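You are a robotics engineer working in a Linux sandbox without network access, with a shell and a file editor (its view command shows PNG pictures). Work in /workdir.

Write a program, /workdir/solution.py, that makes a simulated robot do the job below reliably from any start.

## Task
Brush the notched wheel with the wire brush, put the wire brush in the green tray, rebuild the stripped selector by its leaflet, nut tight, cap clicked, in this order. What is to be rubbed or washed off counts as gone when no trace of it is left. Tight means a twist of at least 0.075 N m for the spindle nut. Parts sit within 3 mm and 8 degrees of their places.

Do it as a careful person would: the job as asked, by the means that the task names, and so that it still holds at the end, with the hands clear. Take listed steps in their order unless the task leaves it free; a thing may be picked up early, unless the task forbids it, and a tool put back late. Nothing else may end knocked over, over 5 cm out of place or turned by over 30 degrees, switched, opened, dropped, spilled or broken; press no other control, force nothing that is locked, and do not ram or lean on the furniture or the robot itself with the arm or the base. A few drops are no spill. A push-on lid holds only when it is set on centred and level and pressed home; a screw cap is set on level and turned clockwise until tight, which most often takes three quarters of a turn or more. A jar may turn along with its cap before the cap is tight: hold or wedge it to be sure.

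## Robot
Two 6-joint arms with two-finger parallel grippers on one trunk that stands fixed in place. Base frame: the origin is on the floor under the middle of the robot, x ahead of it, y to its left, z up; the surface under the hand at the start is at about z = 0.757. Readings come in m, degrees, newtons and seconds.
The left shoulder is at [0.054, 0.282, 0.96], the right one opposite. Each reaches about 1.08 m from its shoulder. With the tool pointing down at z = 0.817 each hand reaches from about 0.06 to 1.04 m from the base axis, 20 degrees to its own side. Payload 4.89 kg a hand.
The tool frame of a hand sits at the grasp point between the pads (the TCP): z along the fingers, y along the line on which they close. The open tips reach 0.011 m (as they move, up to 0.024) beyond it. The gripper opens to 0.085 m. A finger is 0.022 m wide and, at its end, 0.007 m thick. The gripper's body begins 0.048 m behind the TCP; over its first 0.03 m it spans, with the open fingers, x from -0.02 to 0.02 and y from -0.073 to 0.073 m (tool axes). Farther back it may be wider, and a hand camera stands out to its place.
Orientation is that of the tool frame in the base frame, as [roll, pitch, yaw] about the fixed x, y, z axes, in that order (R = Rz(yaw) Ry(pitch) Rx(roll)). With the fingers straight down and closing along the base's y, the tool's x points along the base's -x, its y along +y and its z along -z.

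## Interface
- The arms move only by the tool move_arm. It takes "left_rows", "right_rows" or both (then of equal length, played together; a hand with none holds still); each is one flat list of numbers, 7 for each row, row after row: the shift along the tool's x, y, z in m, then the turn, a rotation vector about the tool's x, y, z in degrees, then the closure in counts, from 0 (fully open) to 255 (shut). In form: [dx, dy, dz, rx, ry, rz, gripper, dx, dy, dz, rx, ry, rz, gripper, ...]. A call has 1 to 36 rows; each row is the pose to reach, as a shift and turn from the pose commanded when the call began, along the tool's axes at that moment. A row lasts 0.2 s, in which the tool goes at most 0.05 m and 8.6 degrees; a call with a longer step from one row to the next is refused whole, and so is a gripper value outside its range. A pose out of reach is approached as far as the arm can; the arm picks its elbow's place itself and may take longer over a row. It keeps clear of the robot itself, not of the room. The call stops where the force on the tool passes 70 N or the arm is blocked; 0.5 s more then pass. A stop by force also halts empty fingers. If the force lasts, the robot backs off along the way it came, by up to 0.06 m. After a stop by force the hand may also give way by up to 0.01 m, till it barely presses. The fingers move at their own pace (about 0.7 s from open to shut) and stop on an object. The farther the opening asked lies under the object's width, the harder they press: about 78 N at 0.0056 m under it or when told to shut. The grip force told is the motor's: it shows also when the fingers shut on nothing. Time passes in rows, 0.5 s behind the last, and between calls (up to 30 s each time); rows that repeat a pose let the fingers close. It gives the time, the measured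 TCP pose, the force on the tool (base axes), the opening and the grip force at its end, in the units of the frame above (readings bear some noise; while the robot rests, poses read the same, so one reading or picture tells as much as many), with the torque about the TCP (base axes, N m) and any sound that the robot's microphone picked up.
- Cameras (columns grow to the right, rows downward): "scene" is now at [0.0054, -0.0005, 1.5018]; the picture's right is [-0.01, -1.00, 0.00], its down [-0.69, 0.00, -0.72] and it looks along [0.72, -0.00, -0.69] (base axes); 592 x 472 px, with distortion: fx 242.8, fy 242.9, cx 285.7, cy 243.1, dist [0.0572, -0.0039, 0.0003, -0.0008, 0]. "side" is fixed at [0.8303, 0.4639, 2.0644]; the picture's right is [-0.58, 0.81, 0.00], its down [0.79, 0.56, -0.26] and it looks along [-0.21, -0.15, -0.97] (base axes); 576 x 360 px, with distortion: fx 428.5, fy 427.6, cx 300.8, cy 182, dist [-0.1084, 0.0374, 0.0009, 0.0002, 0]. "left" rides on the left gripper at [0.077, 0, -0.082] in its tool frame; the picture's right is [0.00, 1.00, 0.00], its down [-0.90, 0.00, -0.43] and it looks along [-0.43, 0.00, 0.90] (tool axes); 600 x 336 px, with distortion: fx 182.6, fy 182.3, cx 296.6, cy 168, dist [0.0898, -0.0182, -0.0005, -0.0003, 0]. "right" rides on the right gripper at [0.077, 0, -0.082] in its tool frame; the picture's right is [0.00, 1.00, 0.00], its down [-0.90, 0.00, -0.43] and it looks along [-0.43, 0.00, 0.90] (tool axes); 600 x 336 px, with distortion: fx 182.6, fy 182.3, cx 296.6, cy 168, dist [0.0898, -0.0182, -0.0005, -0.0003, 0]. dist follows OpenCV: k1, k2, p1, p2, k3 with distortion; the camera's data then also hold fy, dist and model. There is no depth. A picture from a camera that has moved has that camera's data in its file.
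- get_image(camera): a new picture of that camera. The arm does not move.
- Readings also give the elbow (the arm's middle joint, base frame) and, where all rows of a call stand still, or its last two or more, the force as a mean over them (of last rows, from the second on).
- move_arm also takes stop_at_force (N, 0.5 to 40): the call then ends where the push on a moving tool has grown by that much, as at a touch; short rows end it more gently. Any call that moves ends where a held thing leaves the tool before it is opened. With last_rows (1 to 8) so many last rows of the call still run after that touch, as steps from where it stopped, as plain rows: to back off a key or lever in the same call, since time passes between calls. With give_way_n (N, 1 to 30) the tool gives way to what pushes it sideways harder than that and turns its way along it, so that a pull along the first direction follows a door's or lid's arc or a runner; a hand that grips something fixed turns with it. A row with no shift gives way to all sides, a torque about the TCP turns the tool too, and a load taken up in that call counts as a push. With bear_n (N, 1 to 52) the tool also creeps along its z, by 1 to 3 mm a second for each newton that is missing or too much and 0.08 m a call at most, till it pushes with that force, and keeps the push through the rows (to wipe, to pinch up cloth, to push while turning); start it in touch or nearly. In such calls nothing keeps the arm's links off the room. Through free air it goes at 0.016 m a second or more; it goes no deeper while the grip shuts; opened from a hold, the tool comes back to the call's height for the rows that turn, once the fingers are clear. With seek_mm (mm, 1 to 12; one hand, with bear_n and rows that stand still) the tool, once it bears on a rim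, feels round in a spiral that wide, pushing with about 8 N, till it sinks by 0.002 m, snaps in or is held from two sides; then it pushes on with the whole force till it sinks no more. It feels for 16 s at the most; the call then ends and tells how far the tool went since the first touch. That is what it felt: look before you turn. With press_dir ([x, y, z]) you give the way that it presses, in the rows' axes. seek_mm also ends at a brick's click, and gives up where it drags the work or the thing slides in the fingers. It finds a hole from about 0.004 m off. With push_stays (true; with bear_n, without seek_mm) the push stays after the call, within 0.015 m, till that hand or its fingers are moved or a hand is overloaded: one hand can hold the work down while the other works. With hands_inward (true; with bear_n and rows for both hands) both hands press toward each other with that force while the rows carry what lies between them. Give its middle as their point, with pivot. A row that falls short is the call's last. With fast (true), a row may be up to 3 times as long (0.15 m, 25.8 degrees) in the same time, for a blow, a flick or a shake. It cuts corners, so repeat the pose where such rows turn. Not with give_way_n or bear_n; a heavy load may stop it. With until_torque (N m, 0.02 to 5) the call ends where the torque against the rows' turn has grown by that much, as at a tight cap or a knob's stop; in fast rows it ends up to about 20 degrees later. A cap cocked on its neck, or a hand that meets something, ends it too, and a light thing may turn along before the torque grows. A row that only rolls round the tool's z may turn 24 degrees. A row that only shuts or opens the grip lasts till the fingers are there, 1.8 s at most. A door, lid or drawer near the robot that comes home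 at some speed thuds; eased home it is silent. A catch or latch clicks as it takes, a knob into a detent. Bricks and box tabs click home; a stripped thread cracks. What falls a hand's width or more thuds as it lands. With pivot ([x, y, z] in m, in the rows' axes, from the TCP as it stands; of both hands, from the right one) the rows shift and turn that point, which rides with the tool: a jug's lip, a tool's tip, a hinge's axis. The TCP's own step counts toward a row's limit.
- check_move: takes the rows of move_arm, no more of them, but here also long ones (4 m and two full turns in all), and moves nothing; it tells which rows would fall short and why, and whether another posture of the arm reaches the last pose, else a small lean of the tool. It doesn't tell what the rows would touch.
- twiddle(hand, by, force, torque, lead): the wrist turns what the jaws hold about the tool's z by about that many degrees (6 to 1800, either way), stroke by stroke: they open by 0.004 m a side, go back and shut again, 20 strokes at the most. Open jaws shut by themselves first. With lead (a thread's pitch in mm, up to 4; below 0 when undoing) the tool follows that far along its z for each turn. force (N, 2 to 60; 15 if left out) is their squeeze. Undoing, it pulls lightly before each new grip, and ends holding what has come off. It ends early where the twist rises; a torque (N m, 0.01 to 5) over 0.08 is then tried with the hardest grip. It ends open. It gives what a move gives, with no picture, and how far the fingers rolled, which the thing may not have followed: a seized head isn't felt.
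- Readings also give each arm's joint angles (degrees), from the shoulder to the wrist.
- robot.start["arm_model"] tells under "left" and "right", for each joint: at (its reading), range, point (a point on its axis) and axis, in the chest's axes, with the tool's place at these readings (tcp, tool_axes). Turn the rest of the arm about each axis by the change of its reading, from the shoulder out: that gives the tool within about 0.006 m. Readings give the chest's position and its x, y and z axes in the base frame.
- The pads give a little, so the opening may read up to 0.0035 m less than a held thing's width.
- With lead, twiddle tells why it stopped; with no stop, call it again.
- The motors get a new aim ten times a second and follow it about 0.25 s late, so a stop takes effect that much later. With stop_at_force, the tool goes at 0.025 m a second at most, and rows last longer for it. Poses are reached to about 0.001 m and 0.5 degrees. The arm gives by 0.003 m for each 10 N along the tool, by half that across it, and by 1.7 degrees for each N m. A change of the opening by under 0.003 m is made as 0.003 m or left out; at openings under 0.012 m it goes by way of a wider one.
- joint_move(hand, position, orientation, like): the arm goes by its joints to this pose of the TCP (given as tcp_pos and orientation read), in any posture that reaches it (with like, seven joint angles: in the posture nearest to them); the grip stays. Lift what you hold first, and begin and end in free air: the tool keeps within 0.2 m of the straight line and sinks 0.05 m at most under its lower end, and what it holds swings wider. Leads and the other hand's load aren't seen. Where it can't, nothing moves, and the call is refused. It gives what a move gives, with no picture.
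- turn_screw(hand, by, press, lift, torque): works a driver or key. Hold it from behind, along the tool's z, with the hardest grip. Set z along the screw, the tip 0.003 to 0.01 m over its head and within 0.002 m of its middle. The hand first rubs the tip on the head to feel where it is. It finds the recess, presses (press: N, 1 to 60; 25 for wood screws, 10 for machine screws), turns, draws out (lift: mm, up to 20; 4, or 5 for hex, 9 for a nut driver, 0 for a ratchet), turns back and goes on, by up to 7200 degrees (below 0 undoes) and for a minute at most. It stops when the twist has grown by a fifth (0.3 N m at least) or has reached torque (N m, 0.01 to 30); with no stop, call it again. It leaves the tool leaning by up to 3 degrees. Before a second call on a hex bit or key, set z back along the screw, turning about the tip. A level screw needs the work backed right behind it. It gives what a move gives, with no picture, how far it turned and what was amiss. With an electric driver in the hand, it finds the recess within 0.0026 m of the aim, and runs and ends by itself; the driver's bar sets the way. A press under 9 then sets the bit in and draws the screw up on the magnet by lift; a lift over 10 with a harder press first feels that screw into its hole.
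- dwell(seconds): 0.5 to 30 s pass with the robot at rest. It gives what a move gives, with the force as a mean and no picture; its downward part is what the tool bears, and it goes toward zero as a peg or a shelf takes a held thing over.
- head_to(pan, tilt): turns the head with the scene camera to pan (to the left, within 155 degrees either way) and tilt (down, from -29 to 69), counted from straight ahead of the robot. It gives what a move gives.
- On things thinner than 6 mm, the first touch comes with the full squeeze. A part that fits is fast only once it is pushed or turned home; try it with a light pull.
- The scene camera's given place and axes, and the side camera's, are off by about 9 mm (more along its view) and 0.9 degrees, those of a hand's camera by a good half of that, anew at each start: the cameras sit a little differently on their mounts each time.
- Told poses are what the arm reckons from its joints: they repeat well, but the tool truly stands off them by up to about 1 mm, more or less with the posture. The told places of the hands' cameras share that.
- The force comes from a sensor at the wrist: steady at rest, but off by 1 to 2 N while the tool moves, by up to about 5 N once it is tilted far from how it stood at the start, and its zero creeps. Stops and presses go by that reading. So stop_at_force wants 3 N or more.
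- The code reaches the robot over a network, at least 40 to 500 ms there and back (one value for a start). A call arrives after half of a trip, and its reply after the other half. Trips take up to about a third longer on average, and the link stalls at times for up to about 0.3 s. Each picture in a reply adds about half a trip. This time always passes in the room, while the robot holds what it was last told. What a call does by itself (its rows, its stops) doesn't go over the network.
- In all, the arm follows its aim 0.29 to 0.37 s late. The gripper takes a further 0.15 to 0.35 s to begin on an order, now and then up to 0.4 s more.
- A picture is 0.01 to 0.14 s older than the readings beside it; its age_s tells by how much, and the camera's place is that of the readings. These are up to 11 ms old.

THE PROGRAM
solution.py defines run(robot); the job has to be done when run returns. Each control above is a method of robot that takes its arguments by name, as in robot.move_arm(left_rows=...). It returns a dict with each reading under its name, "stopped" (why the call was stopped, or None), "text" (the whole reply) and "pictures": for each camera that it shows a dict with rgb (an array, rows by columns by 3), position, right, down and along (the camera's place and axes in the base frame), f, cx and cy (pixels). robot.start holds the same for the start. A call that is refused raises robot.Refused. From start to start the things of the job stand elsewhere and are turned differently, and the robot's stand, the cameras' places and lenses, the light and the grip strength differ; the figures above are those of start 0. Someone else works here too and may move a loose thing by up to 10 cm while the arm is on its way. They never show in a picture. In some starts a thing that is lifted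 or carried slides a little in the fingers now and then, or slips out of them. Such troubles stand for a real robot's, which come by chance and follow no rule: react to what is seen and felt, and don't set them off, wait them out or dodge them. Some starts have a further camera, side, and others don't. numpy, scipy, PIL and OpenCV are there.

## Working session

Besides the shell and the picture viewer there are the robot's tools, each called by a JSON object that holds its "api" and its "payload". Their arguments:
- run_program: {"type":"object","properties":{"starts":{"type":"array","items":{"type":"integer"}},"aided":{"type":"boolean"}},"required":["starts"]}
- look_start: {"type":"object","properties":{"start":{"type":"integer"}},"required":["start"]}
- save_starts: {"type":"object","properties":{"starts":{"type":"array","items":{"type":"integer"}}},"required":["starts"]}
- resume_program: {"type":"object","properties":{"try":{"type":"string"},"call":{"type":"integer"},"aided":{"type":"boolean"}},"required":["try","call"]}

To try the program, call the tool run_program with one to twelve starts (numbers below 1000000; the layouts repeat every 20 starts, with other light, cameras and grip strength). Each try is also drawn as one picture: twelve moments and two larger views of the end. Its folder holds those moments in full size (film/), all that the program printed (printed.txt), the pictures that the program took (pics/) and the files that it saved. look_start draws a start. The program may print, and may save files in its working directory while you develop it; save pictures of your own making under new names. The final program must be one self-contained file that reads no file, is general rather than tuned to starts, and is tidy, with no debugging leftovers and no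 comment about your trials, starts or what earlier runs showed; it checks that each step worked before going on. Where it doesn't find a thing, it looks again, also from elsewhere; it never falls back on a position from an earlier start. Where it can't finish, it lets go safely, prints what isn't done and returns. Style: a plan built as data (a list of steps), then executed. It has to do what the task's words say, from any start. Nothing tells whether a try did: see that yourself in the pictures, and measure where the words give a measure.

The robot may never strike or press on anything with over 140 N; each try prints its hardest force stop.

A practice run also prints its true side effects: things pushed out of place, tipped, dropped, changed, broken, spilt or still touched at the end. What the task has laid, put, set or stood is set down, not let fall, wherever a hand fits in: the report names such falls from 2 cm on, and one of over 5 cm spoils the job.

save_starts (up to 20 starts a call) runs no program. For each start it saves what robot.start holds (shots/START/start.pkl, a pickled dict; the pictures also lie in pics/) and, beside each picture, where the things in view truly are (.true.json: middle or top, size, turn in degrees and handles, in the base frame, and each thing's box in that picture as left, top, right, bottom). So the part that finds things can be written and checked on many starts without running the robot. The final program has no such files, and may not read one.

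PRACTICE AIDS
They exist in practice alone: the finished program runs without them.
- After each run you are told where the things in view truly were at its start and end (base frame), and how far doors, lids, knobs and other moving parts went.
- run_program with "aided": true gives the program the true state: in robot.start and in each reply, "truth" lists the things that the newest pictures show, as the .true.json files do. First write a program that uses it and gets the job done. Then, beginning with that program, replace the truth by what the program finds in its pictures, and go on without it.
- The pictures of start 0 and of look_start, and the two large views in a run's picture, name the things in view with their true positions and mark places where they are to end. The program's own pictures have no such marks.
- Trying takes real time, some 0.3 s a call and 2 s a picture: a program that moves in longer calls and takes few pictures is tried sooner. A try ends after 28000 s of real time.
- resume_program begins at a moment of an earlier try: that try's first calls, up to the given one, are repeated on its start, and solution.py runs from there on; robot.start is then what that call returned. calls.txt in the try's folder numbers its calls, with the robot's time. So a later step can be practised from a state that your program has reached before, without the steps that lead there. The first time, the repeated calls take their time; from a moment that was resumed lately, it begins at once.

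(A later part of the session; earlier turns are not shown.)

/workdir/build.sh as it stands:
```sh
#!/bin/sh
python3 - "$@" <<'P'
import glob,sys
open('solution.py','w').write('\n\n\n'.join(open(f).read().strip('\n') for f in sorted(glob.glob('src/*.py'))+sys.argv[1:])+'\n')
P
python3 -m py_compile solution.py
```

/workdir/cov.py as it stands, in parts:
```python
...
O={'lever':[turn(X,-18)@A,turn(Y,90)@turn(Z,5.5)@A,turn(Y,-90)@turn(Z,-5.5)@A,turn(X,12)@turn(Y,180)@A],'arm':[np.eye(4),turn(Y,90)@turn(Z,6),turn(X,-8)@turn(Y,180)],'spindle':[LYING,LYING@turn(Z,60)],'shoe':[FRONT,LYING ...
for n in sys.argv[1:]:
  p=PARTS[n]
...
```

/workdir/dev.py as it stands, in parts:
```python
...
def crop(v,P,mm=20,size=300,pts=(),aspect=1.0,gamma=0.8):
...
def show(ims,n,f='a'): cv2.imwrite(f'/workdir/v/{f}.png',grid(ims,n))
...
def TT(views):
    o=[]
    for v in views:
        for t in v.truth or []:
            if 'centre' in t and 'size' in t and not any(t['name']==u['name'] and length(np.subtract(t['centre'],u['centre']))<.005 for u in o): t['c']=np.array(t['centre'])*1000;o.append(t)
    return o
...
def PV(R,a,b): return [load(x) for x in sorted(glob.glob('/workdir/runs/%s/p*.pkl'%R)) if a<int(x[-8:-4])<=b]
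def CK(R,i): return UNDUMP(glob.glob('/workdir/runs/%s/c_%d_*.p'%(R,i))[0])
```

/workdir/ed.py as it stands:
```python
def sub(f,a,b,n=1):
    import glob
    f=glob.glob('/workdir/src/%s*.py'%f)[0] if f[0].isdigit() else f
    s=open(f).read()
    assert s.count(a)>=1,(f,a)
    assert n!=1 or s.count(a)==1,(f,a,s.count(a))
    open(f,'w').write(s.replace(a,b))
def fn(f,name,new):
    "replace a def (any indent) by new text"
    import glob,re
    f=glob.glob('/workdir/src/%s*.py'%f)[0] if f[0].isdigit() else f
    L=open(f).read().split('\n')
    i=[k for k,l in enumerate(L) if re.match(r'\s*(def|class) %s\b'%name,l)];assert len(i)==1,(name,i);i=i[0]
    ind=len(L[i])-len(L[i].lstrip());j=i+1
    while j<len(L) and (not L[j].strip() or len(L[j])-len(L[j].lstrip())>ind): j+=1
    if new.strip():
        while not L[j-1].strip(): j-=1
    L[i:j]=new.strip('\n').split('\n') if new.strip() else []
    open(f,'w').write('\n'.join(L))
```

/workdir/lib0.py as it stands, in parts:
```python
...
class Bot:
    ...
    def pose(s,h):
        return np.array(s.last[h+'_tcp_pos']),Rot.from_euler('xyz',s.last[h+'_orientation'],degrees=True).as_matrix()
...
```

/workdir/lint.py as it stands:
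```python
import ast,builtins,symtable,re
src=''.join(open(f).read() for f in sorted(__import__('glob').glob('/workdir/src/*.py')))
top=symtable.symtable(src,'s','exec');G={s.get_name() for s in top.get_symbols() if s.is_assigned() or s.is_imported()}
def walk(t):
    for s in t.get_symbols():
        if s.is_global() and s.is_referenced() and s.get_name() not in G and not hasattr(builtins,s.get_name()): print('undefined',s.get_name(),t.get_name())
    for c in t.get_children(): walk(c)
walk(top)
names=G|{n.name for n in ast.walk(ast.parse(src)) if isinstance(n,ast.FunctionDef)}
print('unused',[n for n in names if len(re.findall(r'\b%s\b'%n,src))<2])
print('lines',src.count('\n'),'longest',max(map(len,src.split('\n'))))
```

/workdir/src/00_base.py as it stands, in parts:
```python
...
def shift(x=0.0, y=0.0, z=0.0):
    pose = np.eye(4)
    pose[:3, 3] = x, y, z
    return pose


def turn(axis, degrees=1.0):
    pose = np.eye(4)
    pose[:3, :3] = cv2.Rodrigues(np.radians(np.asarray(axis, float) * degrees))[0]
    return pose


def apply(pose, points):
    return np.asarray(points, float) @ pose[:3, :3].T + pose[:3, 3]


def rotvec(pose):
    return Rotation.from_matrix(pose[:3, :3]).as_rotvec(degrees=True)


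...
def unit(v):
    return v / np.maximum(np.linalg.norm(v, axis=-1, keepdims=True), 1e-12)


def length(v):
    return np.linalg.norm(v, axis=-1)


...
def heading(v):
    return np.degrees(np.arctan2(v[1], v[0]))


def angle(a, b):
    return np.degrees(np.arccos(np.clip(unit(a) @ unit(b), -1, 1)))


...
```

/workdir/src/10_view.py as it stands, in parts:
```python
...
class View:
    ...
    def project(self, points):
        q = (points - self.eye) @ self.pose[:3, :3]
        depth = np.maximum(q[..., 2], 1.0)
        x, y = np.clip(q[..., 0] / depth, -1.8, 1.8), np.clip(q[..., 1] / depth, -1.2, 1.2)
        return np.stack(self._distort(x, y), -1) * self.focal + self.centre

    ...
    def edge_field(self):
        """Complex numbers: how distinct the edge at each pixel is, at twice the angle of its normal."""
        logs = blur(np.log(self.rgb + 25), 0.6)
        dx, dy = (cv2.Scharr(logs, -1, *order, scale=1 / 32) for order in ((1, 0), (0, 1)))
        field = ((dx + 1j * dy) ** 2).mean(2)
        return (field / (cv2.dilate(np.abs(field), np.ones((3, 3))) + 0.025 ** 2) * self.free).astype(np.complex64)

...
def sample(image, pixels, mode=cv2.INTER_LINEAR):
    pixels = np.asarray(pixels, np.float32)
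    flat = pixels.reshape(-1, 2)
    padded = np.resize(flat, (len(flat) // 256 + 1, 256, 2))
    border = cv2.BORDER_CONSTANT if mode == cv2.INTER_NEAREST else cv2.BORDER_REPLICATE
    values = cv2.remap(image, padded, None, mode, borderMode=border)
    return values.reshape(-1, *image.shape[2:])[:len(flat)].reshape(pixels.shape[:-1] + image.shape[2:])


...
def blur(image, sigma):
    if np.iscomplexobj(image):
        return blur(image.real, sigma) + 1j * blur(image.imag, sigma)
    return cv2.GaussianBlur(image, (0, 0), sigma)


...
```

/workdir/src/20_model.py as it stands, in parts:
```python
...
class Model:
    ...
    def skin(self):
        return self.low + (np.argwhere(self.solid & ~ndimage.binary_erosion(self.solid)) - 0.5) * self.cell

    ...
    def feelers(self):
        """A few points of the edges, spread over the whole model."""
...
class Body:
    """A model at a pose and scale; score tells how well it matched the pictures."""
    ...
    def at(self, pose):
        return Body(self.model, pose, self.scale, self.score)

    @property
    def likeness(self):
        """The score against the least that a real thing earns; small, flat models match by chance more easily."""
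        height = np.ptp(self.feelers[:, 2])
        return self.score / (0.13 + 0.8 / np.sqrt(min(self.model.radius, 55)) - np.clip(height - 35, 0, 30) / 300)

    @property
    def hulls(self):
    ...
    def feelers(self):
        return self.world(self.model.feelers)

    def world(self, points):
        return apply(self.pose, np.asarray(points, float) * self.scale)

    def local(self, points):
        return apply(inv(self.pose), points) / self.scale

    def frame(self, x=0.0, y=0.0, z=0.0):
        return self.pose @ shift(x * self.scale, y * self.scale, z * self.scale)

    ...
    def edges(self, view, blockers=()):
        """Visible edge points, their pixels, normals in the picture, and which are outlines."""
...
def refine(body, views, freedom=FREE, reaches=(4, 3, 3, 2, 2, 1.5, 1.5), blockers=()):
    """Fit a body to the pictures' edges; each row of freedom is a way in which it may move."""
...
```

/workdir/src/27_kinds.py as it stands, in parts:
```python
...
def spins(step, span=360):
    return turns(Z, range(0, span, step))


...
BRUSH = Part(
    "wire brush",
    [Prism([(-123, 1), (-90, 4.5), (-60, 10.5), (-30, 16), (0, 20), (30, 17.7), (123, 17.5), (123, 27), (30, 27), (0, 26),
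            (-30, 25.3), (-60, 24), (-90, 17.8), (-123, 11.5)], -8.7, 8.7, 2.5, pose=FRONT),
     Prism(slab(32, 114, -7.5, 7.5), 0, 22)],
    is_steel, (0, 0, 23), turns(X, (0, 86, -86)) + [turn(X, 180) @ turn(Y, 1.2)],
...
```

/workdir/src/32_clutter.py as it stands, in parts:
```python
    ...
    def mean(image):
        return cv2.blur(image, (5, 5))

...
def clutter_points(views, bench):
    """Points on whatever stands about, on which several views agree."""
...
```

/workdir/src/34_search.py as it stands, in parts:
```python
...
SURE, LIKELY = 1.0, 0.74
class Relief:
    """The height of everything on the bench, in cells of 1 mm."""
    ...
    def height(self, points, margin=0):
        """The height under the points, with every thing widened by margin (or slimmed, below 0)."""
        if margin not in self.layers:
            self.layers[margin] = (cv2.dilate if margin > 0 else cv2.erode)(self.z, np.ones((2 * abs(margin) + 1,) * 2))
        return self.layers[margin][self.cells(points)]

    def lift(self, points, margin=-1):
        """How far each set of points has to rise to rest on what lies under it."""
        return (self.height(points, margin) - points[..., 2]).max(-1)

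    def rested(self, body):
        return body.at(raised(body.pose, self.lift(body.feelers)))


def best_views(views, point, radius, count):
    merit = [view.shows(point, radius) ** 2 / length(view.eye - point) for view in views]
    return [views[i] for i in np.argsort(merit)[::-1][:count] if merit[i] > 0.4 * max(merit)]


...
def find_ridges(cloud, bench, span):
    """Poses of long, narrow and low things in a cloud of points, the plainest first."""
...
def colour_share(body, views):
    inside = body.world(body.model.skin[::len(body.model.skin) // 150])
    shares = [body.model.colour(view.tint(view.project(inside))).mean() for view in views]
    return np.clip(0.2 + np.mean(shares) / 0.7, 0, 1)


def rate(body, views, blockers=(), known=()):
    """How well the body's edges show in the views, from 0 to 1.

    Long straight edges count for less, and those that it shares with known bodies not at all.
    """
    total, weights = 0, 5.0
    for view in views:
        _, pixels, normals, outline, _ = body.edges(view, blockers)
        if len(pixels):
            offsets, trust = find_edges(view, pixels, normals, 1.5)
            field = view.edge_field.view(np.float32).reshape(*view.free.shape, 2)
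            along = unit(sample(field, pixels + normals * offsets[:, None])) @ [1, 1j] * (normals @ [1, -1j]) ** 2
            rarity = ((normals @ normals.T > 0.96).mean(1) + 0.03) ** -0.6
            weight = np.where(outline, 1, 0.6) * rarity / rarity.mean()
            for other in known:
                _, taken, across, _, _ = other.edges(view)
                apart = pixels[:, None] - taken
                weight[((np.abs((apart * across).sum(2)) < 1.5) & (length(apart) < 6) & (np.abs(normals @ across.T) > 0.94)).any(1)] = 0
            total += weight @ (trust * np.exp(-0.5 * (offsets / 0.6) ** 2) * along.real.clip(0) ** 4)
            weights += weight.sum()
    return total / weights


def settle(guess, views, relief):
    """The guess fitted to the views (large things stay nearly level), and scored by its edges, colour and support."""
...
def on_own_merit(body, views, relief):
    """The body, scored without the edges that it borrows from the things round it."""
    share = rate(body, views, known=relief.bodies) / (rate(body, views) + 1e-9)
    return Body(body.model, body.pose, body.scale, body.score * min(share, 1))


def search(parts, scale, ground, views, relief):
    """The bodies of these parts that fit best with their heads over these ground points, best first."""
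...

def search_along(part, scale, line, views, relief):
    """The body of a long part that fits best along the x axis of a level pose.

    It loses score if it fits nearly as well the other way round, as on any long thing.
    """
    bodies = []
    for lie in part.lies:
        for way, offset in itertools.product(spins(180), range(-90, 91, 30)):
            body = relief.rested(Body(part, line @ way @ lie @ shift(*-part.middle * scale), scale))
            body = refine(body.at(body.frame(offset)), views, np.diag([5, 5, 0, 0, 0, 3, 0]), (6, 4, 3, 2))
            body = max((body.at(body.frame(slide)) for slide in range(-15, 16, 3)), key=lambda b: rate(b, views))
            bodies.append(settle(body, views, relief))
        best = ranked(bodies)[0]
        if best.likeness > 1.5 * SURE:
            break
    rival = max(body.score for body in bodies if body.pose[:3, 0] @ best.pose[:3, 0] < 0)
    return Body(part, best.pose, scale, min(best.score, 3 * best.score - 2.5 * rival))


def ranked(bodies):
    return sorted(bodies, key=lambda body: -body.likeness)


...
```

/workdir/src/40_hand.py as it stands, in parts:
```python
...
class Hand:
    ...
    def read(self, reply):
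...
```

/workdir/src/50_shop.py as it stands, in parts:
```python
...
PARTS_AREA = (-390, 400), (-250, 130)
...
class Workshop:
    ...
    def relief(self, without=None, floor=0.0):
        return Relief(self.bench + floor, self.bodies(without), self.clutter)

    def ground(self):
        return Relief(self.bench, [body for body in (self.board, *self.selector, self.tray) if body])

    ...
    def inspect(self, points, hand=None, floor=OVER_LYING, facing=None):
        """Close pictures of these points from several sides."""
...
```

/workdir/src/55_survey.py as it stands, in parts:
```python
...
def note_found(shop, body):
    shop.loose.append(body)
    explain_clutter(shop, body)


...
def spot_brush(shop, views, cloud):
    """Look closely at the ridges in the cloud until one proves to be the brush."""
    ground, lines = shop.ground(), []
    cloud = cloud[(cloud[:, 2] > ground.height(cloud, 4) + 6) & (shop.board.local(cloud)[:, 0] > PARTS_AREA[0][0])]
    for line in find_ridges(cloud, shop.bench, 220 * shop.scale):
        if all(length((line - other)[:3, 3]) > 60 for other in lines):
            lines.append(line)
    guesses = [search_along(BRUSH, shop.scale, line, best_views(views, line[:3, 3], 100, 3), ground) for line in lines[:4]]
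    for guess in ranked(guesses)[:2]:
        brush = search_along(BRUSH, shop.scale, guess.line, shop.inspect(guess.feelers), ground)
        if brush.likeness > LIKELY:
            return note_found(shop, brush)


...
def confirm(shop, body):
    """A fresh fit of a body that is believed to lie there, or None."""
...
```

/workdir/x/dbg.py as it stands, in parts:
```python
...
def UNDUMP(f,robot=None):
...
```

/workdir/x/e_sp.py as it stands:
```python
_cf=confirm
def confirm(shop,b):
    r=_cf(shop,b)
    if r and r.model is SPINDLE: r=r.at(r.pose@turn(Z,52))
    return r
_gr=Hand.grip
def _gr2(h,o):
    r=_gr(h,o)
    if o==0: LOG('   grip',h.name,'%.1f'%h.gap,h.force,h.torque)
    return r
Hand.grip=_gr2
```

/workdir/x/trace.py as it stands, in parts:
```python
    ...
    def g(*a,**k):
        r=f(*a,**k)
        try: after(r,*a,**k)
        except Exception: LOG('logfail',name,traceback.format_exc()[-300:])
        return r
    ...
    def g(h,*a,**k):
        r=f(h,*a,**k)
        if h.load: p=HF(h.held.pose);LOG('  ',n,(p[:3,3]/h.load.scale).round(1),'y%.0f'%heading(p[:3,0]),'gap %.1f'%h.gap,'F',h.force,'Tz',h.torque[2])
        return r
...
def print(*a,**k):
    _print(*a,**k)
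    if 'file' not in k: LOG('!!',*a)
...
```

View /workdir/v/a.png

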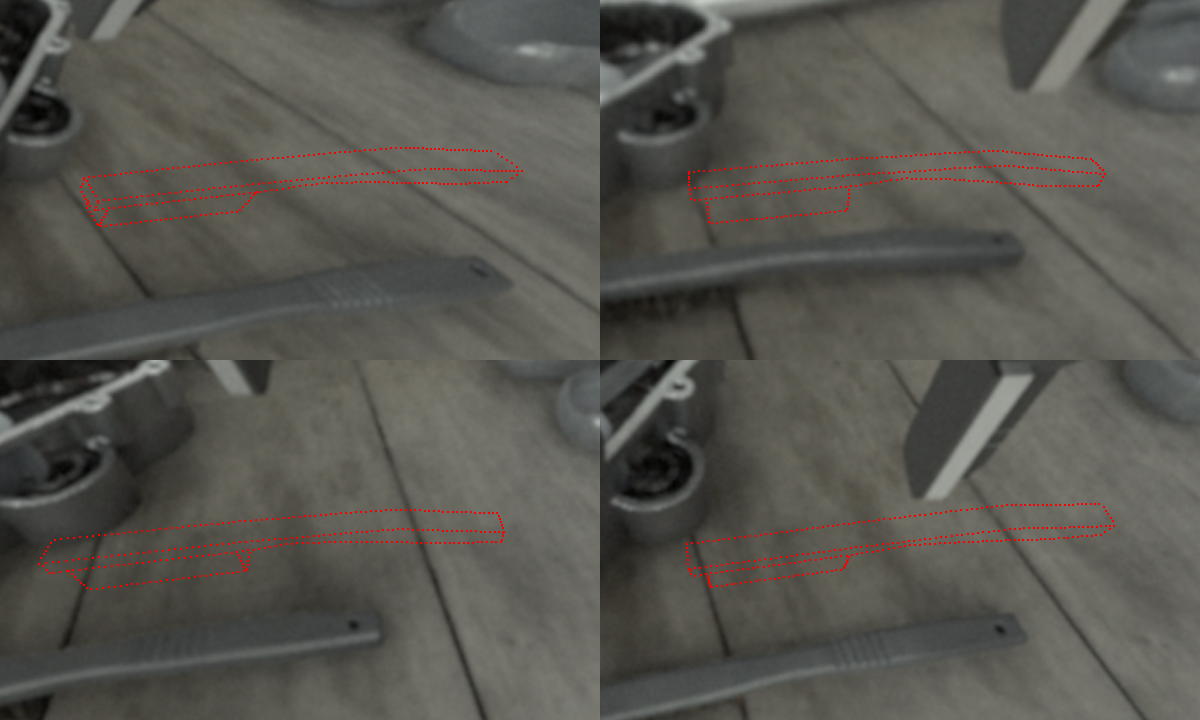

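```bash
cd /workdir && cat > t.py <<'E'
from dev import *
shop=UNDUMP('x/c_2_313_0.p');s=shop.scale;H=shop.housing.pose;g=shop.ground()
V=PV('033_start34',715,725)
t=[t for t in V[0].truth if t['name']=='wire brush' and 'centre' in t][0]
b=Body(BRUSH,shift(*np.array(t['centre'])*1000)@turn(Z,t['yaw'])@turn(X,86)@shift(*-BRUSH.middle*s),s)
r=settle(b,V,g);print(r.likeness,rate(r,V),colour_share(r,V),g.lift(r.world(BRUSH.skin[::20])),apply(inv(H),r.middle),heading((inv(H)@r.pose)[:3,0]))
for d in range(-12,13,2):
    q=g.rested(r.at(r.frame(0,0,d)))
    a=refine(q,V,np.diag([5,5,0,0,0,3,0]),(6,4,3,2));c=settle(a,V,g);e=settle(q,V,g)
    print(d,r.local(a.middle)-BRUSH.middle,'%.1f'%rotvec(inv(r.pose)@a.pose)[1],'%.2f %.2f'%(c.likeness,e.likeness))
E
python3 t.py
```

```text
1.9639734593267122 0.46717425149799696 1.0 0.1445099846831681 [ 278.44 -186.64    0.34] 22.942675336050428
-12 [ -0.92   1.33 -11.43] 0.2 0.63 0.65
-10 [-0.38  1.19 -9.49] 0.6 0.55 0.63
-8 [-0.4   0.88 -5.49] -0.7 0.85 0.58
-6 [-0.33  0.46 -0.1 ] -0.0 1.98 0.76
-4 [-0.16  0.44  0.17] -0.0 1.97 1.72
-2 [-0.06  0.44  0.2 ] -0.0 1.97 1.98
0 [-0.06  0.44  0.2 ] -0.0 1.97 1.97
2 [-0.04  0.44  0.2 ] -0.0 1.97 1.96
4 [-0.06  0.44  0.21] -0.0 1.97 1.46
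6 [-0.05  0.43  0.32] -0.1 1.97 1.01
8 [-0.51 -0.26  9.17] 0.1 0.85 0.93
10 [-0.32 -0.32  9.98] 0.5 0.89 0.88
12 [-0.47 -0.35 10.35] 0.5 0.88 0.81
```

```bash
cd /workdir && cat > t.py <<'E'
from ed import *
fn('34','search_along','''
def best_shuffle(body, views, moves):
    """The body after that one of the moves (given along its line) which brings its outline onto the most edges."""
    moves, fits = body.line @ moves @ inv(body.line), np.zeros(len(moves))
    for view in views:
        world, _, normals, outline, _ = body.edges(view)
        world, normals = world[outline][::2], normals[outline][::2]
        pixels = view.project(world @ moves[:, :3, :3].transpose(0, 2, 1) + moves[:, None, :3, 3])
        fits += (sample(view.soft_edges, pixels) @ (normals @ [1, -1j]) ** 2).real
    return body.at(moves[fits.argmax()] @ body.pose)


def search_along(part, scale, line, views, relief):
    """The body of a long part that fits best along the x axis of a level pose.

    It loses score if it fits nearly as well the other way round, as on any long thing.
    """
    bodies = []
    shuffles = np.array([shift(0, aside) @ turn(Z, yaw) for aside in range(-30, 31, 2) for yaw in range(-9, 10)])
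    for lie in part.lies:
        for way, offset in itertools.product(spins(180), range(-90, 91, 30)):
            body = relief.rested(Body(part, line @ way @ lie @ shift(*-part.middle * scale), scale))
            body = best_shuffle(body.at(body.frame(offset)), views, shuffles)
            body = refine(body, views, np.diag([5, 5, 0.5, 0.7, 0.7, 3, 0]), (4, 3, 2))
            body = max((body.at(body.frame(slide)) for slide in range(-15, 16, 3)), key=lambda b: rate(b, views))
            bodies.append(settle(body, views, relief))
        best = ranked(bodies)[0]
        if best.likeness > 1.5 * SURE:
            break
    rival = max(body.score for body in bodies if body.pose[:3, 0] @ best.pose[:3, 0] < 0)
    return Body(part, best.pose, scale, min(best.score, 3 * best.score - 2.5 * rival))
''')
sub('10','''    pixels = np.asarray(pixels, np.float32)
    flat''','''    if np.iscomplexobj(image):
        return sample(image.view(np.float32).reshape(*image.shape, 2), pixels, mode) @ [1, 1j]
    pixels = np.asarray(pixels, np.float32)
    flat''')
sub('34','''            field = view.edge_field.view(np.float32).reshape(*view.free.shape, 2)
            along = unit(sample(field, pixels + normals * offsets[:, None])) @ [1, 1j] * (normals @ [1, -1j]) ** 2
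''','''            field = sample(view.edge_field, pixels + normals * offsets[:, None])
            along = field / (np.abs(field) + 1e-12) * (normals @ [1, -1j]) ** 2
''')
E
python3 t.py; cat > t.py <<'E'
from dev import *
import dev
def spot(R,shop,n):
    V=PV(R,n-45,n);t=time.time()
    V=[v for v in V if v.id>lo]
    cloud=clutter_points(V,shop.bench);ground,lines=shop.ground(),[]
    cloud = cloud[(cloud[:, 2] > ground.height(cloud, 4) + 6) & (shop.board.local(cloud)[:, 0] > PARTS_AREA[0][0])]
    for line in find_ridges(cloud, shop.bench, 220 * shop.scale):
        if all(length((line - other)[:3, 3]) > 60 for other in lines): lines.append(line)
    T=[t for t in TT(V) if t['name']=='wire brush']
    o=[search_along(BRUSH, shop.scale, line, best_views(V, line[:3, 3], 100, 3), ground) for line in lines[:4]]
    print(R,n,len(V),['%.2f d%.0f t%.0f'%(b.likeness,length(b.middle-T[0]['c']) if T else -1,angle(b.pose[:3,2],Z)) for b in o],'%.0fs'%(time.time()-t),flush=True)
shop=UNDUMP('x/c_2_313_0.p');s=shop.scale;H=shop.housing.pose;g=shop.ground()
if sys.argv[1]=='a':
  for R,a,c,p,y in (('033_start34',715,725,(280,-191),20),('033_start34',352,360,(216,-248),76),('033_start34',344,352,(203,-251),84),('032_start34',417,427,(295,-221),30),('033_start34',406,414,(288,29),100),('033_start34',462,472,(329,462),-172),('033_start34',615,625,(407,-32),-163)):
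    t=time.time();b=search_along(BRUSH,s,H@shift(*p)@turn(Z,y),PV(R,a,c),g);print(a,apply(inv(H),b.middle),'%.2f'%b.likeness,'t%.0f'%angle(b.pose[:3,2],Z),'%.0fs'%(time.time()-t),flush=True)
  for lo,n in ((332,344),(391,406),(423,462),(480,520)): spot('033_start34',shop,n)
  lo=269;spot('032_start39',CK('032_start39',2),282)
else:
  for R in sorted(os.listdir('runs')):
    if R[:3] in('030','032'):
        n=int(re.search(r'\[(\d+)\|[^\n]*along brush',open(f'runs/{R}/log.txt').read())[1]);lo=int(glob.glob(f'runs/{R}/c_1_*')[0].split('_')[-2]);spot(R,CK(R,2),n)
E
(timeout 570 python3 t.py a > a.txt &  timeout 570 python3 t.py b > b.txt; wait); cat a.txt b.txt
```

```text
715 [ 278.4  -186.61    0.25] 1.97 t85 6s
352 [ 217.   -242.57    4.98] 1.88 t176 13s
344 [ 219.14 -233.7     5.05] 1.06 t177 14s
417 [ 294.34 -220.43    4.66] 2.05 t178 14s
406 [313.01   1.91   7.19] 0.78 t85 14s
462 [250.71 470.78   2.06] 0.85 t179 14s
615 [497.73 -32.67  17.06] 0.37 t179 15s
033_start34 344 6 ['1.74 d3 t2', '2.36 d0 t176', '0.59 d204 t1', '0.28 d146 t86'] 34s
033_start34 406 6 ['0.20 d168 t179', '0.37 d441 t179', '1.25 d160 t1', '0.81 d227 t86'] 33s
033_start34 462 19 ['0.75 d645 t86', '0.44 d98 t86', '0.46 d512 t84', '0.30 d88 t177'] 59s
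033_start34 520 19 ['1.72 d1 t87', '0.29 d447 t178', '0.69 d2 t86', '0.70 d640 t86'] 53s
032_start39 282 6 ['1.13 d3 t2', '0.83 d32 t2', '0.46 d281 t179', '0.49 d89 t1'] 46s
030_start2 102 19 ['1.94 d2 t0', '0.75 d270 t1', '1.15 d237 t178', '1.25 d62 t2'] 55s
030_start4 95 19 ['1.81 d3 t1', '0.33 d344 t86', '0.47 d335 t86', '0.25 d355 t86'] 52s
030_start5 96 19 ['2.08 d0 t1', '1.97 d1 t1', '0.45 d282 t86', '1.23 d308 t87'] 45s
030_start6 95 19 ['1.51 d3 t0', '0.60 d328 t178', '1.26 d5 t0', '0.36 d277 t0'] 49s
030_start7 98 19 ['1.32 d4 t2', '1.46 d4 t2', '0.33 d268 t86', '1.14 d316 t178'] 58s
030_start9 95 19 ['1.99 d2 t1', '0.30 d287 t178', '0.54 d319 t85', '2.12 d1 t1'] 45s
032_start34 97 19 ['1.86 d3 t2', '0.67 d352 t179', '1.98 d2 t1', '0.92 d450 t178'] 32s
032_start35 100 19 ['1.72 d1 t0', '1.75 d2 t0', '1.06 d257 t86', '0.32 d348 t177'] 29s
032_start36 96 19 ['2.08 d1 t1', '0.64 d359 t2', '0.72 d354 t179', '2.07 d1 t1'] 32s
032_start37 95 19 ['1.74 d5 t3', '2.08 d2 t1', '0.21 d284 t86', '0.89 d574 t86'] 30s
032_start38 98 19 ['1.79 d2 t1', '1.79 d2 t0', '0.79 d302 t86', '1.11 d410 t177'] 29s
032_start39 97 19 ['1.37 d2 t1', '0.66 d297 t177', '0.88 d407 t178', '1.51 d288 t86'] 37s
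```

```bash
cd /workdir && cat > t2.py <<'E'
from ed import *
fn('34','search_along','''
def search_along(part, scale, line, views, relief):
    """The body of a long part that fits best along the x axis of a level pose.

    It loses score if it fits nearly as well the other way round, as on any long thing.
    """
    bodies = []
    shuffles = np.array([shift(0, aside) @ turn(Z, yaw) for aside in range(-30, 31, 2) for yaw in range(-9, 10)])
    for way, lie in itertools.product(spins(180), part.lies):
        start = relief.rested(Body(part, line @ way @ lie @ shift(*-part.middle * scale), scale))
        guesses = [best_shuffle(start.at(start.frame(offset)), views, shuffles) for offset in range(-90, 91, 30)]
        guesses = [refine(guess, views, np.diag([5, 5, 0.5, 0.7, 0.7, 3, 0]), (4, 3, 2)) for guess in guesses]
        for guess in sorted(guesses, key=lambda guess: -rate(guess, views))[:2]:
            slides = (guess.at(guess.frame(slide)) for slide in range(-18, 19, 3))
            bodies.append(settle(max(slides, key=lambda body: rate(body, views)), views, relief))
    best = ranked(bodies)[0]
    rival = max(body.score for body in bodies if body.pose[:3, 0] @ best.pose[:3, 0] < 0)
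    return on_own_merit(Body(part, best.pose, scale, min(best.score, 3 * best.score - 2.5 * rival)), views, relief)
''')
fn('20','likeness','''
    def likeness(self):
        """The score against the least that a real thing earns; small, flat or long models match by chance more easily."""
        radius, height = self.model.radius, np.ptp(self.feelers[:, 2])
        return self.score / (0.13 + 0.8 / np.sqrt(min(radius, 55)) + 0.08 * (radius > 100) - np.clip(height - 35, 0, 30) / 300)
''')
sub('55','''    for guess in ranked(guesses)[:2]:
        brush = search_along(BRUSH, shop.scale, guess.line, shop.inspect(guess.feelers), ground)
        if brush.likeness > LIKELY:
            return note_found(shop, brush)
''','''    found = []
    for guess in ranked(guesses)[:3]:
        if guess.likeness > 0.5 * LIKELY and all(body.likeness < SURE for body in found):
            found.append(search_along(BRUSH, shop.scale, guess.line, shop.inspect(guess.feelers), ground))
    if any(body.likeness > LIKELY for body in found):
        note_found(shop, ranked(found)[0])
''')
E
python3 t2.py; cat >> t.py <<'E'
if sys.argv[1]=='a':
  for R in sorted(os.listdir('runs')):
    if R[:3] in('030','032') and R!='032_start34':
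        L=open(f'runs/{R}/log.txt').read();n=int(re.search(r'\[(\d+)\|[^\n]*confirm brush',L[L.index('STEP 4'):])[1]);shop=CK(R,5);b=[b for b in shop.loose if b.model is BRUSH][0];V=PV(R,n-12,n)[-4:]
        shop.inspect=lambda *a,**k:V;b.score=0;t=time.time();r=confirm(shop,b);print(R,'tray',r and '%.2f'%r.likeness,r and shop.tray.local(r.middle),r and angle(r.pose[:3,2],Z),'%.0fs'%(time.time()-t),flush=True)
E
(timeout 570 python3 t.py a > a.txt &  timeout 570 python3 t.py b > b.txt; wait); cat a.txt b.txt
```

```text
715 [ 278.4  -186.61    0.25] 1.47 t85 7s
352 [ 217.   -242.57    4.98] 1.41 t176 6s
344 [ 219.14 -233.7     5.05] 0.79 t177 7s
417 [ 294.34 -220.43    4.66] 1.53 t178 8s
406 [313.01   1.91   7.19] 0.43 t85 8s
462 [250.71 470.78   2.06] 0.64 t179 7s
615 [497.73 -32.67  17.06] 0.19 t179 7s
033_start34 344 6 ['1.05 d2 t177', '1.77 d0 t176', '0.33 d204 t1', '0.21 d146 t86'] 22s
033_start34 406 6 ['0.06 d168 t179', '0.15 d441 t179', '0.39 d206 t85', '0.37 d227 t86'] 16s
033_start34 462 19 ['0.56 d645 t86', '0.02 d174 t178', '0.36 d512 t84', '0.12 d88 t177'] 37s
033_start34 520 19 ['1.29 d1 t87', '0.19 d447 t178', '0.52 d2 t86', '0.54 d640 t86'] 35s
032_start39 282 6 ['0.85 d3 t2', '0.65 d10 t2', '0.34 d281 t179', '0.31 d89 t1'] 26s
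030_start2 tray 1.53 [ 0.4   0.91 17.01] 0.0 0s
030_start4 tray 1.72 [-0.58  0.31 17.02] 0.0 0s
030_start5 tray 1.43 [ 0.77  0.99 17.02] 0.0 0s
030_start6 tray 1.77 [ 0.4   2.   17.02] 0.0 0s
030_start7 tray 1.55 [-0.15  0.71 17.01] 0.0 0s
030_start9 tray 1.50 [ 2.5  -0.77 17.02] 0.0 1s
032_start35 tray 1.47 [-0.97  0.14 17.  ] 0.0 0s
032_start36 tray 1.74 [ 1.2   0.34 17.01] 0.0 0s
032_start37 tray 1.71 [ 0.99 -0.12 17.02] 0.0 1s
032_start38 tray 1.73 [ 0.59  0.62 17.01] 0.0 1s
032_start39 tray None None None 8s
030_start2 102 19 ['1.45 d2 t0', '0.58 d270 t1', '0.91 d237 t178', '0.93 d62 t2'] 39s
030_start4 95 19 ['1.35 d3 t1', '0.07 d415 t7', '0.38 d335 t86', '0.09 d355 t86'] 35s
030_start5 96 19 ['1.55 d0 t1', '1.47 d1 t1', '0.32 d282 t86', '0.97 d308 t87'] 34s
030_start6 95 19 ['1.13 d3 t0', '0.45 d328 t178', '0.94 d5 t0', '0.24 d277 t0'] 36s
030_start7 98 19 ['0.99 d4 t2', '1.09 d4 t2', '0.11 d268 t86', '0.78 d322 t178'] 37s
030_start9 95 19 ['1.49 d2 t1', '0.13 d287 t178', '0.40 d319 t85', '1.58 d1 t1'] 33s
032_start34 97 19 ['1.39 d3 t2', '0.50 d352 t179', '1.32 d14 t2', '0.69 d450 t178'] 29s
032_start35 100 19 ['1.28 d1 t0', '1.31 d2 t0', '0.49 d259 t88', '0.18 d348 t177'] 29s
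032_start36 96 19 ['1.56 d1 t1', '0.48 d327 t1', '0.57 d352 t179', '1.55 d1 t1'] 30s
032_start37 95 19 ['1.30 d5 t3', '1.56 d2 t1', '0.13 d273 t86', '0.13 d574 t86'] 29s
032_start38 98 19 ['1.34 d2 t1', '1.34 d2 t0', '0.54 d302 t87', '0.85 d411 t177'] 30s
032_start39 97 19 ['1.03 d2 t1', '0.52 d297 t177', '0.66 d407 t178', '1.17 d288 t86'] 29s
```

```bash
cd /workdir && X='rate' ./st 032_start39 3 4 | cut -c1-140; cat > t.py <<'E'
from dev import *
R='032_start39';shop=CK(R,2);H=shop.housing.pose
V=PV(R,55,97);P=apply(H,(403,473,0));B=best_views(V,P,100,3)
b=search_along(BRUSH,shop.scale,H@shift(403,473,0)@turn(Z,-173),B,shop.ground());print(b.likeness,len(B))
show([crop(v,b.middle,170,400,[b.edges(v)[0][::2]],0.7) for v in B],3)
E
python3 t.py
```

```text
383 STEP 3 set the notched wheel down
387 >  row 18 (left hand): the held thing left the tool
387 !! set the notched wheel down: the notched wheel slipped from the fingers
393 touch [500.9 -236.2 -8.6] y30 gap 17.3 F [-0.4 0.7 -0.5] Tz 0.03
396 STEP 4 put the wire brush in the green tray
405 confirm brush L1.95 [474.6 -224.6 5.7] y30 t0
413 confirm brush L1.97 [474.6 -224.4 5.7] y30 t0
413 pick right w 18 ah 0.0 open 25 cost 17 tilt 0
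418 gap 17.3 of 17.1
421 true-held [-0.7 0.1 0.8] tilt 21 dyaw 0 
430 hold [0.65]
432 touch [541.7 -42.2 -5. ] y170 gap 17.3 F [-0.7 0.2 0.8] Tz 0.01
442 confirm brush L2.00 [513. -38.9 9. ] y170 t0
443 STEP 5 slide in the shift arm
0.5074038117509999 3
```

View /workdir/v/a.png

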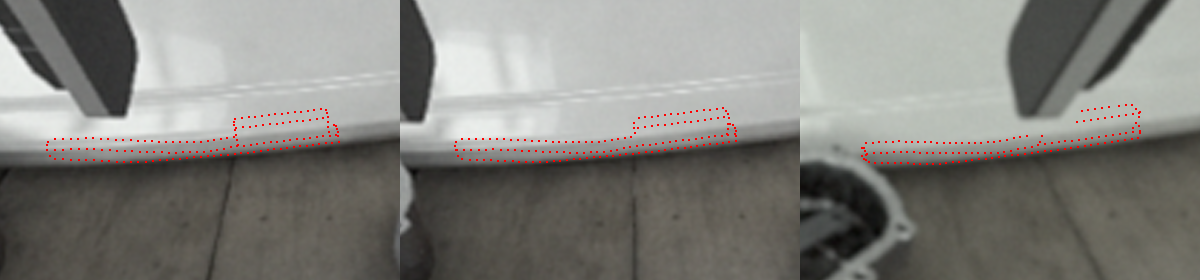

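```bash
cd /workdir && cat > t2.py <<'E'
from ed import *
sub('55','''    found = []
    for guess in ranked(guesses)[:3]:
''','''    clutter, found = Relief(shop.bench, (), shop.clutter), []
    for guess in ranked(guess for guess in guesses if np.mean(clutter.height(guess.feelers, 8) > shop.bench + 50) < 0.4)[:3]:
''')
s=open('t.py').read()
s=s[:s.rindex("if sys.argv[1]=='a':")].replace("['%.2f d%.0f t%.0f'%(b.likeness,length(b.middle-T[0]['c']) if T else -1,angle(b.pose[:3,2],Z)) for b in o]","['%.2f d%.0f %.1f %.1f'%(b.likeness,length(b.middle-T[0]['c']) if T else -1,*[np.mean(C.height(b.feelers,m)>shop.bench+50) for m in (8,20)]) for b in o if b.likeness>.37]").replace("    T=[t for","    cl=np.vstack([UNDUMP(glob.glob(f'runs/{R}/c_1_*')[0]).clutter,cloud[cloud[:,2]>shop.bench+15]]);cl=cl[KDTree(cl).query_ball_point(cl,15,return_length=True)>9];C=Relief(shop.bench,(),cl)\n    T=[t for")
s=s[:s.index("if sys.argv[1]=='a':")]+"if 1:"+s[s.index("else:\n  for R")+5:].replace("in('030','032')","in sys.argv[1:]")
open('t.py','w').write(s)
E
python3 t2.py; (timeout 570 python3 t.py 030 031 > a.txt &  timeout 570 python3 t.py 032 027 > b.txt; wait); cat a.txt b.txt
```

```text
0.5074038117509999 3
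0.5074038117509999 3Traceback (most recent call last):
  File "/workdir/t2.py", line 8, in <module>
    s=s[:s.rindex("if sys.argv[1]=='a':")].replace("['%.2f d%.0f t%.0f'%(b.likeness,length(b.middle-T[0]['c']) if T else -1,angle(b.pose[:3,2],Z)) for b in o]","['%.2f d%.0f %.1f %.1f'%(b.likeness,length(b.middle-T[0]['c']) if T else -1,*[np.mean(C.height(b.feelers,m)>shop.bench+50) for m in (8,20)]) for b in o if b.likeness>.37]").replace("    T=[t for","    cl=np.vstack([UNDUMP(glob.glob(f'runs/{R}/c_1_*')[0]).clutter,cloud[cloud[:,2]>shop.bench+15]]);cl=cl[KDTree(cl).query_ball_point(cl,15,return_length=True)>9];C=Relief(shop.bench,(),cl)\n    T=[t for")
         ~~~~~~~~^^^^^^^^^^^^^^^^^^^^^^^^
ValueError: substring not found
```

```bash
cd /workdir && cat > bspot.py <<'E'
from dev import *
for R in sorted(os.listdir('runs')):
  if R[:3] in sys.argv[1:]:
    n=int(re.search(r'\[(\d+)\|[^\n]*along brush',open(f'runs/{R}/log.txt').read())[1]);lo=int(glob.glob(f'runs/{R}/c_1_*')[0].split('_')[-2])
    c1=CK(R,1).clutter;shop=CK(R,2);V=PV(R,lo,n)
    cloud=clutter_points(V,shop.bench);ground,lines=shop.ground(),[]
    cl=np.vstack([c1,cloud[cloud[:,2]>shop.bench+15]]);cl=cl[KDTree(cl).query_ball_point(cl,15,return_length=True)>9];C=Relief(shop.bench,(),cl)
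    cloud = cloud[(cloud[:, 2] > ground.height(cloud, 4) + 6) & (shop.board.local(cloud)[:, 0] > PARTS_AREA[0][0])]
    for line in find_ridges(cloud, shop.bench, 220 * shop.scale):
        if all(length((line - other)[:3, 3]) > 60 for other in lines): lines.append(line)
    T=[t for t in TT(V) if t['name']=='wire brush']
    o=[search_along(BRUSH, shop.scale, line, best_views(V, line[:3, 3], 100, 3), ground) for line in lines[:4]]
    print(R,['%.2f d%.0f %.1f %.1f'%(b.likeness,length(b.middle-T[0]['c']),*[np.mean(C.height(b.feelers,m)>shop.bench+50) for m in (8,20)]) for b in o if b.likeness>.37],flush=True)
E
(timeout 570 python3 bspot.py 030 031 > a.txt &  timeout 570 python3 bspot.py 032 027 > b.txt; wait); cat a.txt b.txt
```

```text
030_start2 ['1.45 d2 0.0 0.0', '0.58 d270 0.1 0.4', '0.91 d237 0.0 0.0', '0.93 d62 0.0 0.0']
030_start4 ['1.35 d3 0.0 0.0', '0.38 d335 0.4 0.5']
030_start5 ['1.55 d0 0.0 0.0', '1.47 d1 0.0 0.0', '0.97 d308 0.0 0.0']
030_start6 ['1.13 d3 0.0 0.0', '0.45 d328 0.1 0.3', '0.94 d5 0.0 0.0']
030_start7 ['0.99 d4 0.0 0.1', '1.09 d4 0.0 0.1', '0.78 d322 0.0 0.0']
030_start9 ['1.49 d2 0.0 0.0', '0.40 d319 0.3 0.4', '1.58 d1 0.0 0.0']
031_start10 ['0.52 d270 0.0 0.1', '1.27 d3 0.0 0.0', '0.51 d269 0.2 0.3', '1.27 d2 0.0 0.0']
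031_start11 ['1.31 d3 0.0 0.0', '1.53 d3 0.0 0.0', '0.56 d272 0.3 0.6']
031_start12 ['0.57 d232 0.0 0.0', '1.41 d2 0.0 0.0', '0.57 d261 0.0 0.0', '0.69 d138 0.0 0.1']
031_start13 ['1.48 d2 0.0 0.0', '0.53 d303 0.0 0.1', '0.60 d338 0.0 0.2', '1.54 d1 0.0 0.0']
031_start14 ['1.37 d2 0.0 0.0', '0.64 d337 0.0 0.1', '1.40 d1 0.0 0.0', '0.49 d357 0.0 0.1']
031_start8 ['1.39 d3 0.0 0.0', '1.39 d3 0.0 0.0', '0.50 d319 0.1 0.3', '0.52 d367 0.2 0.5']
027_start0 ['1.17 d0 0.0 0.0', '1.05 d6 0.0 0.1', '0.50 d366 0.1 0.4', '0.77 d436 0.2 0.3']
027_start1 ['1.19 d3 0.0 0.0', '1.04 d3 0.0 0.0']
027_start16 ['1.64 d1 0.0 0.0', '0.61 d309 0.1 0.4', '0.75 d330 0.0 0.3']
027_start19 ['1.07 d4 0.0 0.0', '0.55 d318 0.0 0.5', '1.20 d3 0.0 0.0']
027_start3 ['0.48 d303 0.0 0.2', '1.49 d1 0.0 0.0', '0.62 d384 0.0 0.0', '0.54 d334 0.2 0.4']
032_start34 ['1.39 d3 0.0 0.0', '0.50 d352 0.0 0.1', '1.32 d14 0.0 0.0', '0.69 d450 0.0 0.0']
032_start35 ['1.28 d1 0.0 0.0', '1.31 d2 0.0 0.0', '0.49 d259 0.1 0.3']
032_start36 ['1.56 d1 0.0 0.0', '0.48 d327 0.1 0.4', '0.57 d352 0.0 0.1', '1.55 d1 0.0 0.0']
032_start37 ['1.30 d5 0.0 0.0', '1.56 d2 0.0 0.0']
032_start38 ['1.34 d2 0.0 0.0', '1.34 d2 0.0 0.0', '0.54 d302 0.1 0.4', '0.85 d411 0.1 0.4']
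032_start39 ['1.03 d2 0.0 0.0', '0.52 d297 0.0 0.1', '0.66 d407 0.0 0.0', '1.17 d288 0.1 0.2']
```

```bash
cd /workdir && cat > t2.py <<'E'
from ed import *
sub('55','''    clutter, found = Relief(shop.bench, (), shop.clutter), []
    for guess in ranked(guess for guess in guesses if np.mean(clutter.height(guess.feelers, 8) > shop.bench + 50) < 0.4)[:3]:
''','''    found = []
    for guess in ranked(guesses)[:3]:
''')
sub('55','''    cloud = cloud[(cloud[:, 2] > ground.height(cloud, 4) + 6) & (shop.board.local(cloud)[:, 0] > PARTS_AREA[0][0])]
''','''    in_reach = np.min([length(cloud - hand.base) for hand in shop.hands], axis=0) < 1080
    cloud = cloud[in_reach & (cloud[:, 2] > ground.height(cloud, 4) + 6) & (shop.board.local(cloud)[:, 0] > PARTS_AREA[0][0])]
''')
sub('bspot.py',"cloud = cloud[(cloud","cloud = cloud[(np.min([length(cloud - hand.base) for hand in shop.hands], axis=0) < 1080)&(cloud")
sub('bspot.py',"%.1f %.1f'%(b.likeness,length(b.middle-T[0]['c']),*[np.mean(C.height(b.feelers,m)>shop.bench+50) for m in (8,20)])","r%.0f'%(b.likeness,length(b.middle-T[0]['c']),min(length(b.middle-h.base) for h in shop.hands))")
E
python3 t2.py; (timeout 570 python3 bspot.py 030 031 > a.txt &  timeout 570 python3 bspot.py 032 027 > b.txt; wait); cat a.txt b.txt | tr -d "'[]" | sed 's/_start/ /'
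```

```text
030 2 1.45 d2 r880, 0.54 d275 r1074, 0.89 d237 r1101
030 4 1.35 d3 r1064, 0.38 d335 r773
030 5 1.55 d0 r827, 1.47 d1 r826, 0.67 d55 r881
030 6 1.13 d3 r889, 0.45 d328 r845, 0.94 d5 r891
030 7 0.99 d4 r893, 1.09 d4 r893
030 9 1.49 d2 r855, 0.40 d319 r896, 1.58 d1 r856
031 10 1.27 d3 r957, 0.55 d236 r1050, 1.27 d2 r960, 0.53 d311 r939
031 11 1.31 d3 r950, 0.43 d311 r1070, 1.53 d3 r949
031 12 1.41 d2 r973, 0.69 d138 r842
031 13 1.48 d2 r774, 0.53 d303 r1062, 0.60 d338 r1049, 1.54 d1 r773
031 14 1.37 d2 r856, 1.40 d1 r856, 0.48 d425 r845
031 8 1.39 d3 r852, 1.39 d3 r852, 0.49 d33 r857
027 0 1.17 d0 r969, 1.05 d6 r974, 0.50 d366 r908
027 1 1.19 d3 r899, 1.04 d3 r899
027 16 1.64 d1 r802
027 19 1.07 d4 r972, 1.20 d3 r972
027 3 1.49 d1 r968, 0.54 d334 r896, 1.38 d1 r969
032 34 1.39 d3 r857, 1.32 d14 r865
032 35 1.28 d1 r834, 1.31 d2 r834, 0.49 d259 r1047
032 36 1.56 d1 r801, 1.55 d1 r801
032 37 1.30 d5 r967, 1.56 d2 r965
032 38 1.34 d2 r936, 1.34 d2 r935, 1.11 d2 r935
032 39 1.03 d2 r972, 0.49 d331 r1063, 0.97 d2 r972
```

```bash
cd /workdir && sed -i 's/axis=0) < 1080/axis=0) < 1110/' src/55_survey.py; ./build.sh; python3 lint.py; ./build.sh x/dbg.py x/trace.py x/e_sp.py
```

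```text
unused []
lines 2403 longest 138
```

{"api": "resume_program", "payload": {"try": "032_start34", "call": 313, "aided": true}}

```text
start 34: the program ran to its end; ended at 2191 s after 699 calls; force stops 0; side effects: none; picture: runs/034_start34/film.png
truly, at the start (base frame, m): wire brush middle [0.847, -0.148, 0.768], turned 66.0 degrees; notched wheel middle [0.651, -0.064, 0.776], turned -164.0 degrees; green tray top [0.616, -0.442, 0.758], turned -96.0 degrees; shift arm middle [0.628, 0.093, 0.772], turned -104.0 degrees; selector spindle middle [0.71, -0.127, 0.794], turned -94.0 degrees; lever spring middle [0.728, 0.386, 0.761], turned 129.0 degrees; detent lever middle [0.667, 0.395, 0.76], turned -48.0 degrees; brass shoe middle [0.661, 0.241, 0.768], turned 18.0 degrees; cable adjuster middle [0.607, -0.115, 0.768], turned -4.0 degrees; cable adjuster middle [0.602, -0.176, 0.768], turned -4.0 degrees; spindle nut middle [0.718, 0.258, 0.767], turned 17.0 degrees; black pivot cap middle [0.67, 0.296, 0.768], turned 37.0 degrees; green tray middle [0.616, -0.442, 0.761], turned -96.0 degrees; selector housing middle [0.717, 0.071, 0.805], turned -94.0 degrees; gear selector leaflet middle [0.727, 0.679, 0.894], turned -83.0 degrees; roller lever middle [0.963, 0.311, 0.808], turned to 0.0 degrees (shut 0.0, open 18.0)
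truly, at the end (base frame, m): wire brush middle [0.616, -0.442, 0.772], turned 83.0 degrees; notched wheel middle [0.715, 0.07, 0.833], turned -95.0 degrees; green tray top [0.616, -0.442, 0.758], turned -96.0 degrees; shift arm middle [0.695, 0.074, 0.795], turned -97.0 degrees; selector spindle middle [0.715, 0.071, 0.817], turned -96.0 degrees; lever spring middle [0.744, 0.11, 0.828], turned 136.0 degrees; detent lever middle [0.732, 0.111, 0.833], turned -93.0 degrees; brass shoe middle [0.661, 0.241, 0.768], turned 18.0 degrees; cable adjuster middle [0.607, -0.115, 0.768], turned -4.0 degrees; cable adjuster middle [0.602, -0.176, 0.768], turned -4.0 degrees; spindle nut middle [0.715, 0.071, 0.846], turned -80.0 degrees; black pivot cap middle [0.67, 0.296, 0.768], turned 37.0 degrees; selector housing middle [0.717, 0.071, 0.805], turned -94.0 degrees; selector parts board middle [0.673, 0.065, 0.768], turned -94.0 degrees; selector wheel middle [0.956, 0.265, 0.801], turned to 0.0 degrees (shut -36.0, open 36.0); domed hub cap middle [0.988, -0.055, 0.793], turned -94.0 degrees
truly, parts that move: roller lever turns from 0 (shut) to 18 (open) degrees: 0 at the start, 0 to 0 on the way, 0 at the end; selector wheel turns from -36 (shut) to 36 (open) degrees: 0 at the start, 0 to 0 on the way, 0 at the end; lever roller turns from 0 (shut) to 360 (open) degrees: 0.1 at the start, 0.1 to 0.1 on the way, 0.1 at the end
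brush the notched wheel: the wire brush has slid in the fingers
brush the notched wheel: the wire brush slipped from the fingers
brush the notched wheel: the wire brush has slid in the fingers
put in the spindle: the fingers missed the spindle
```

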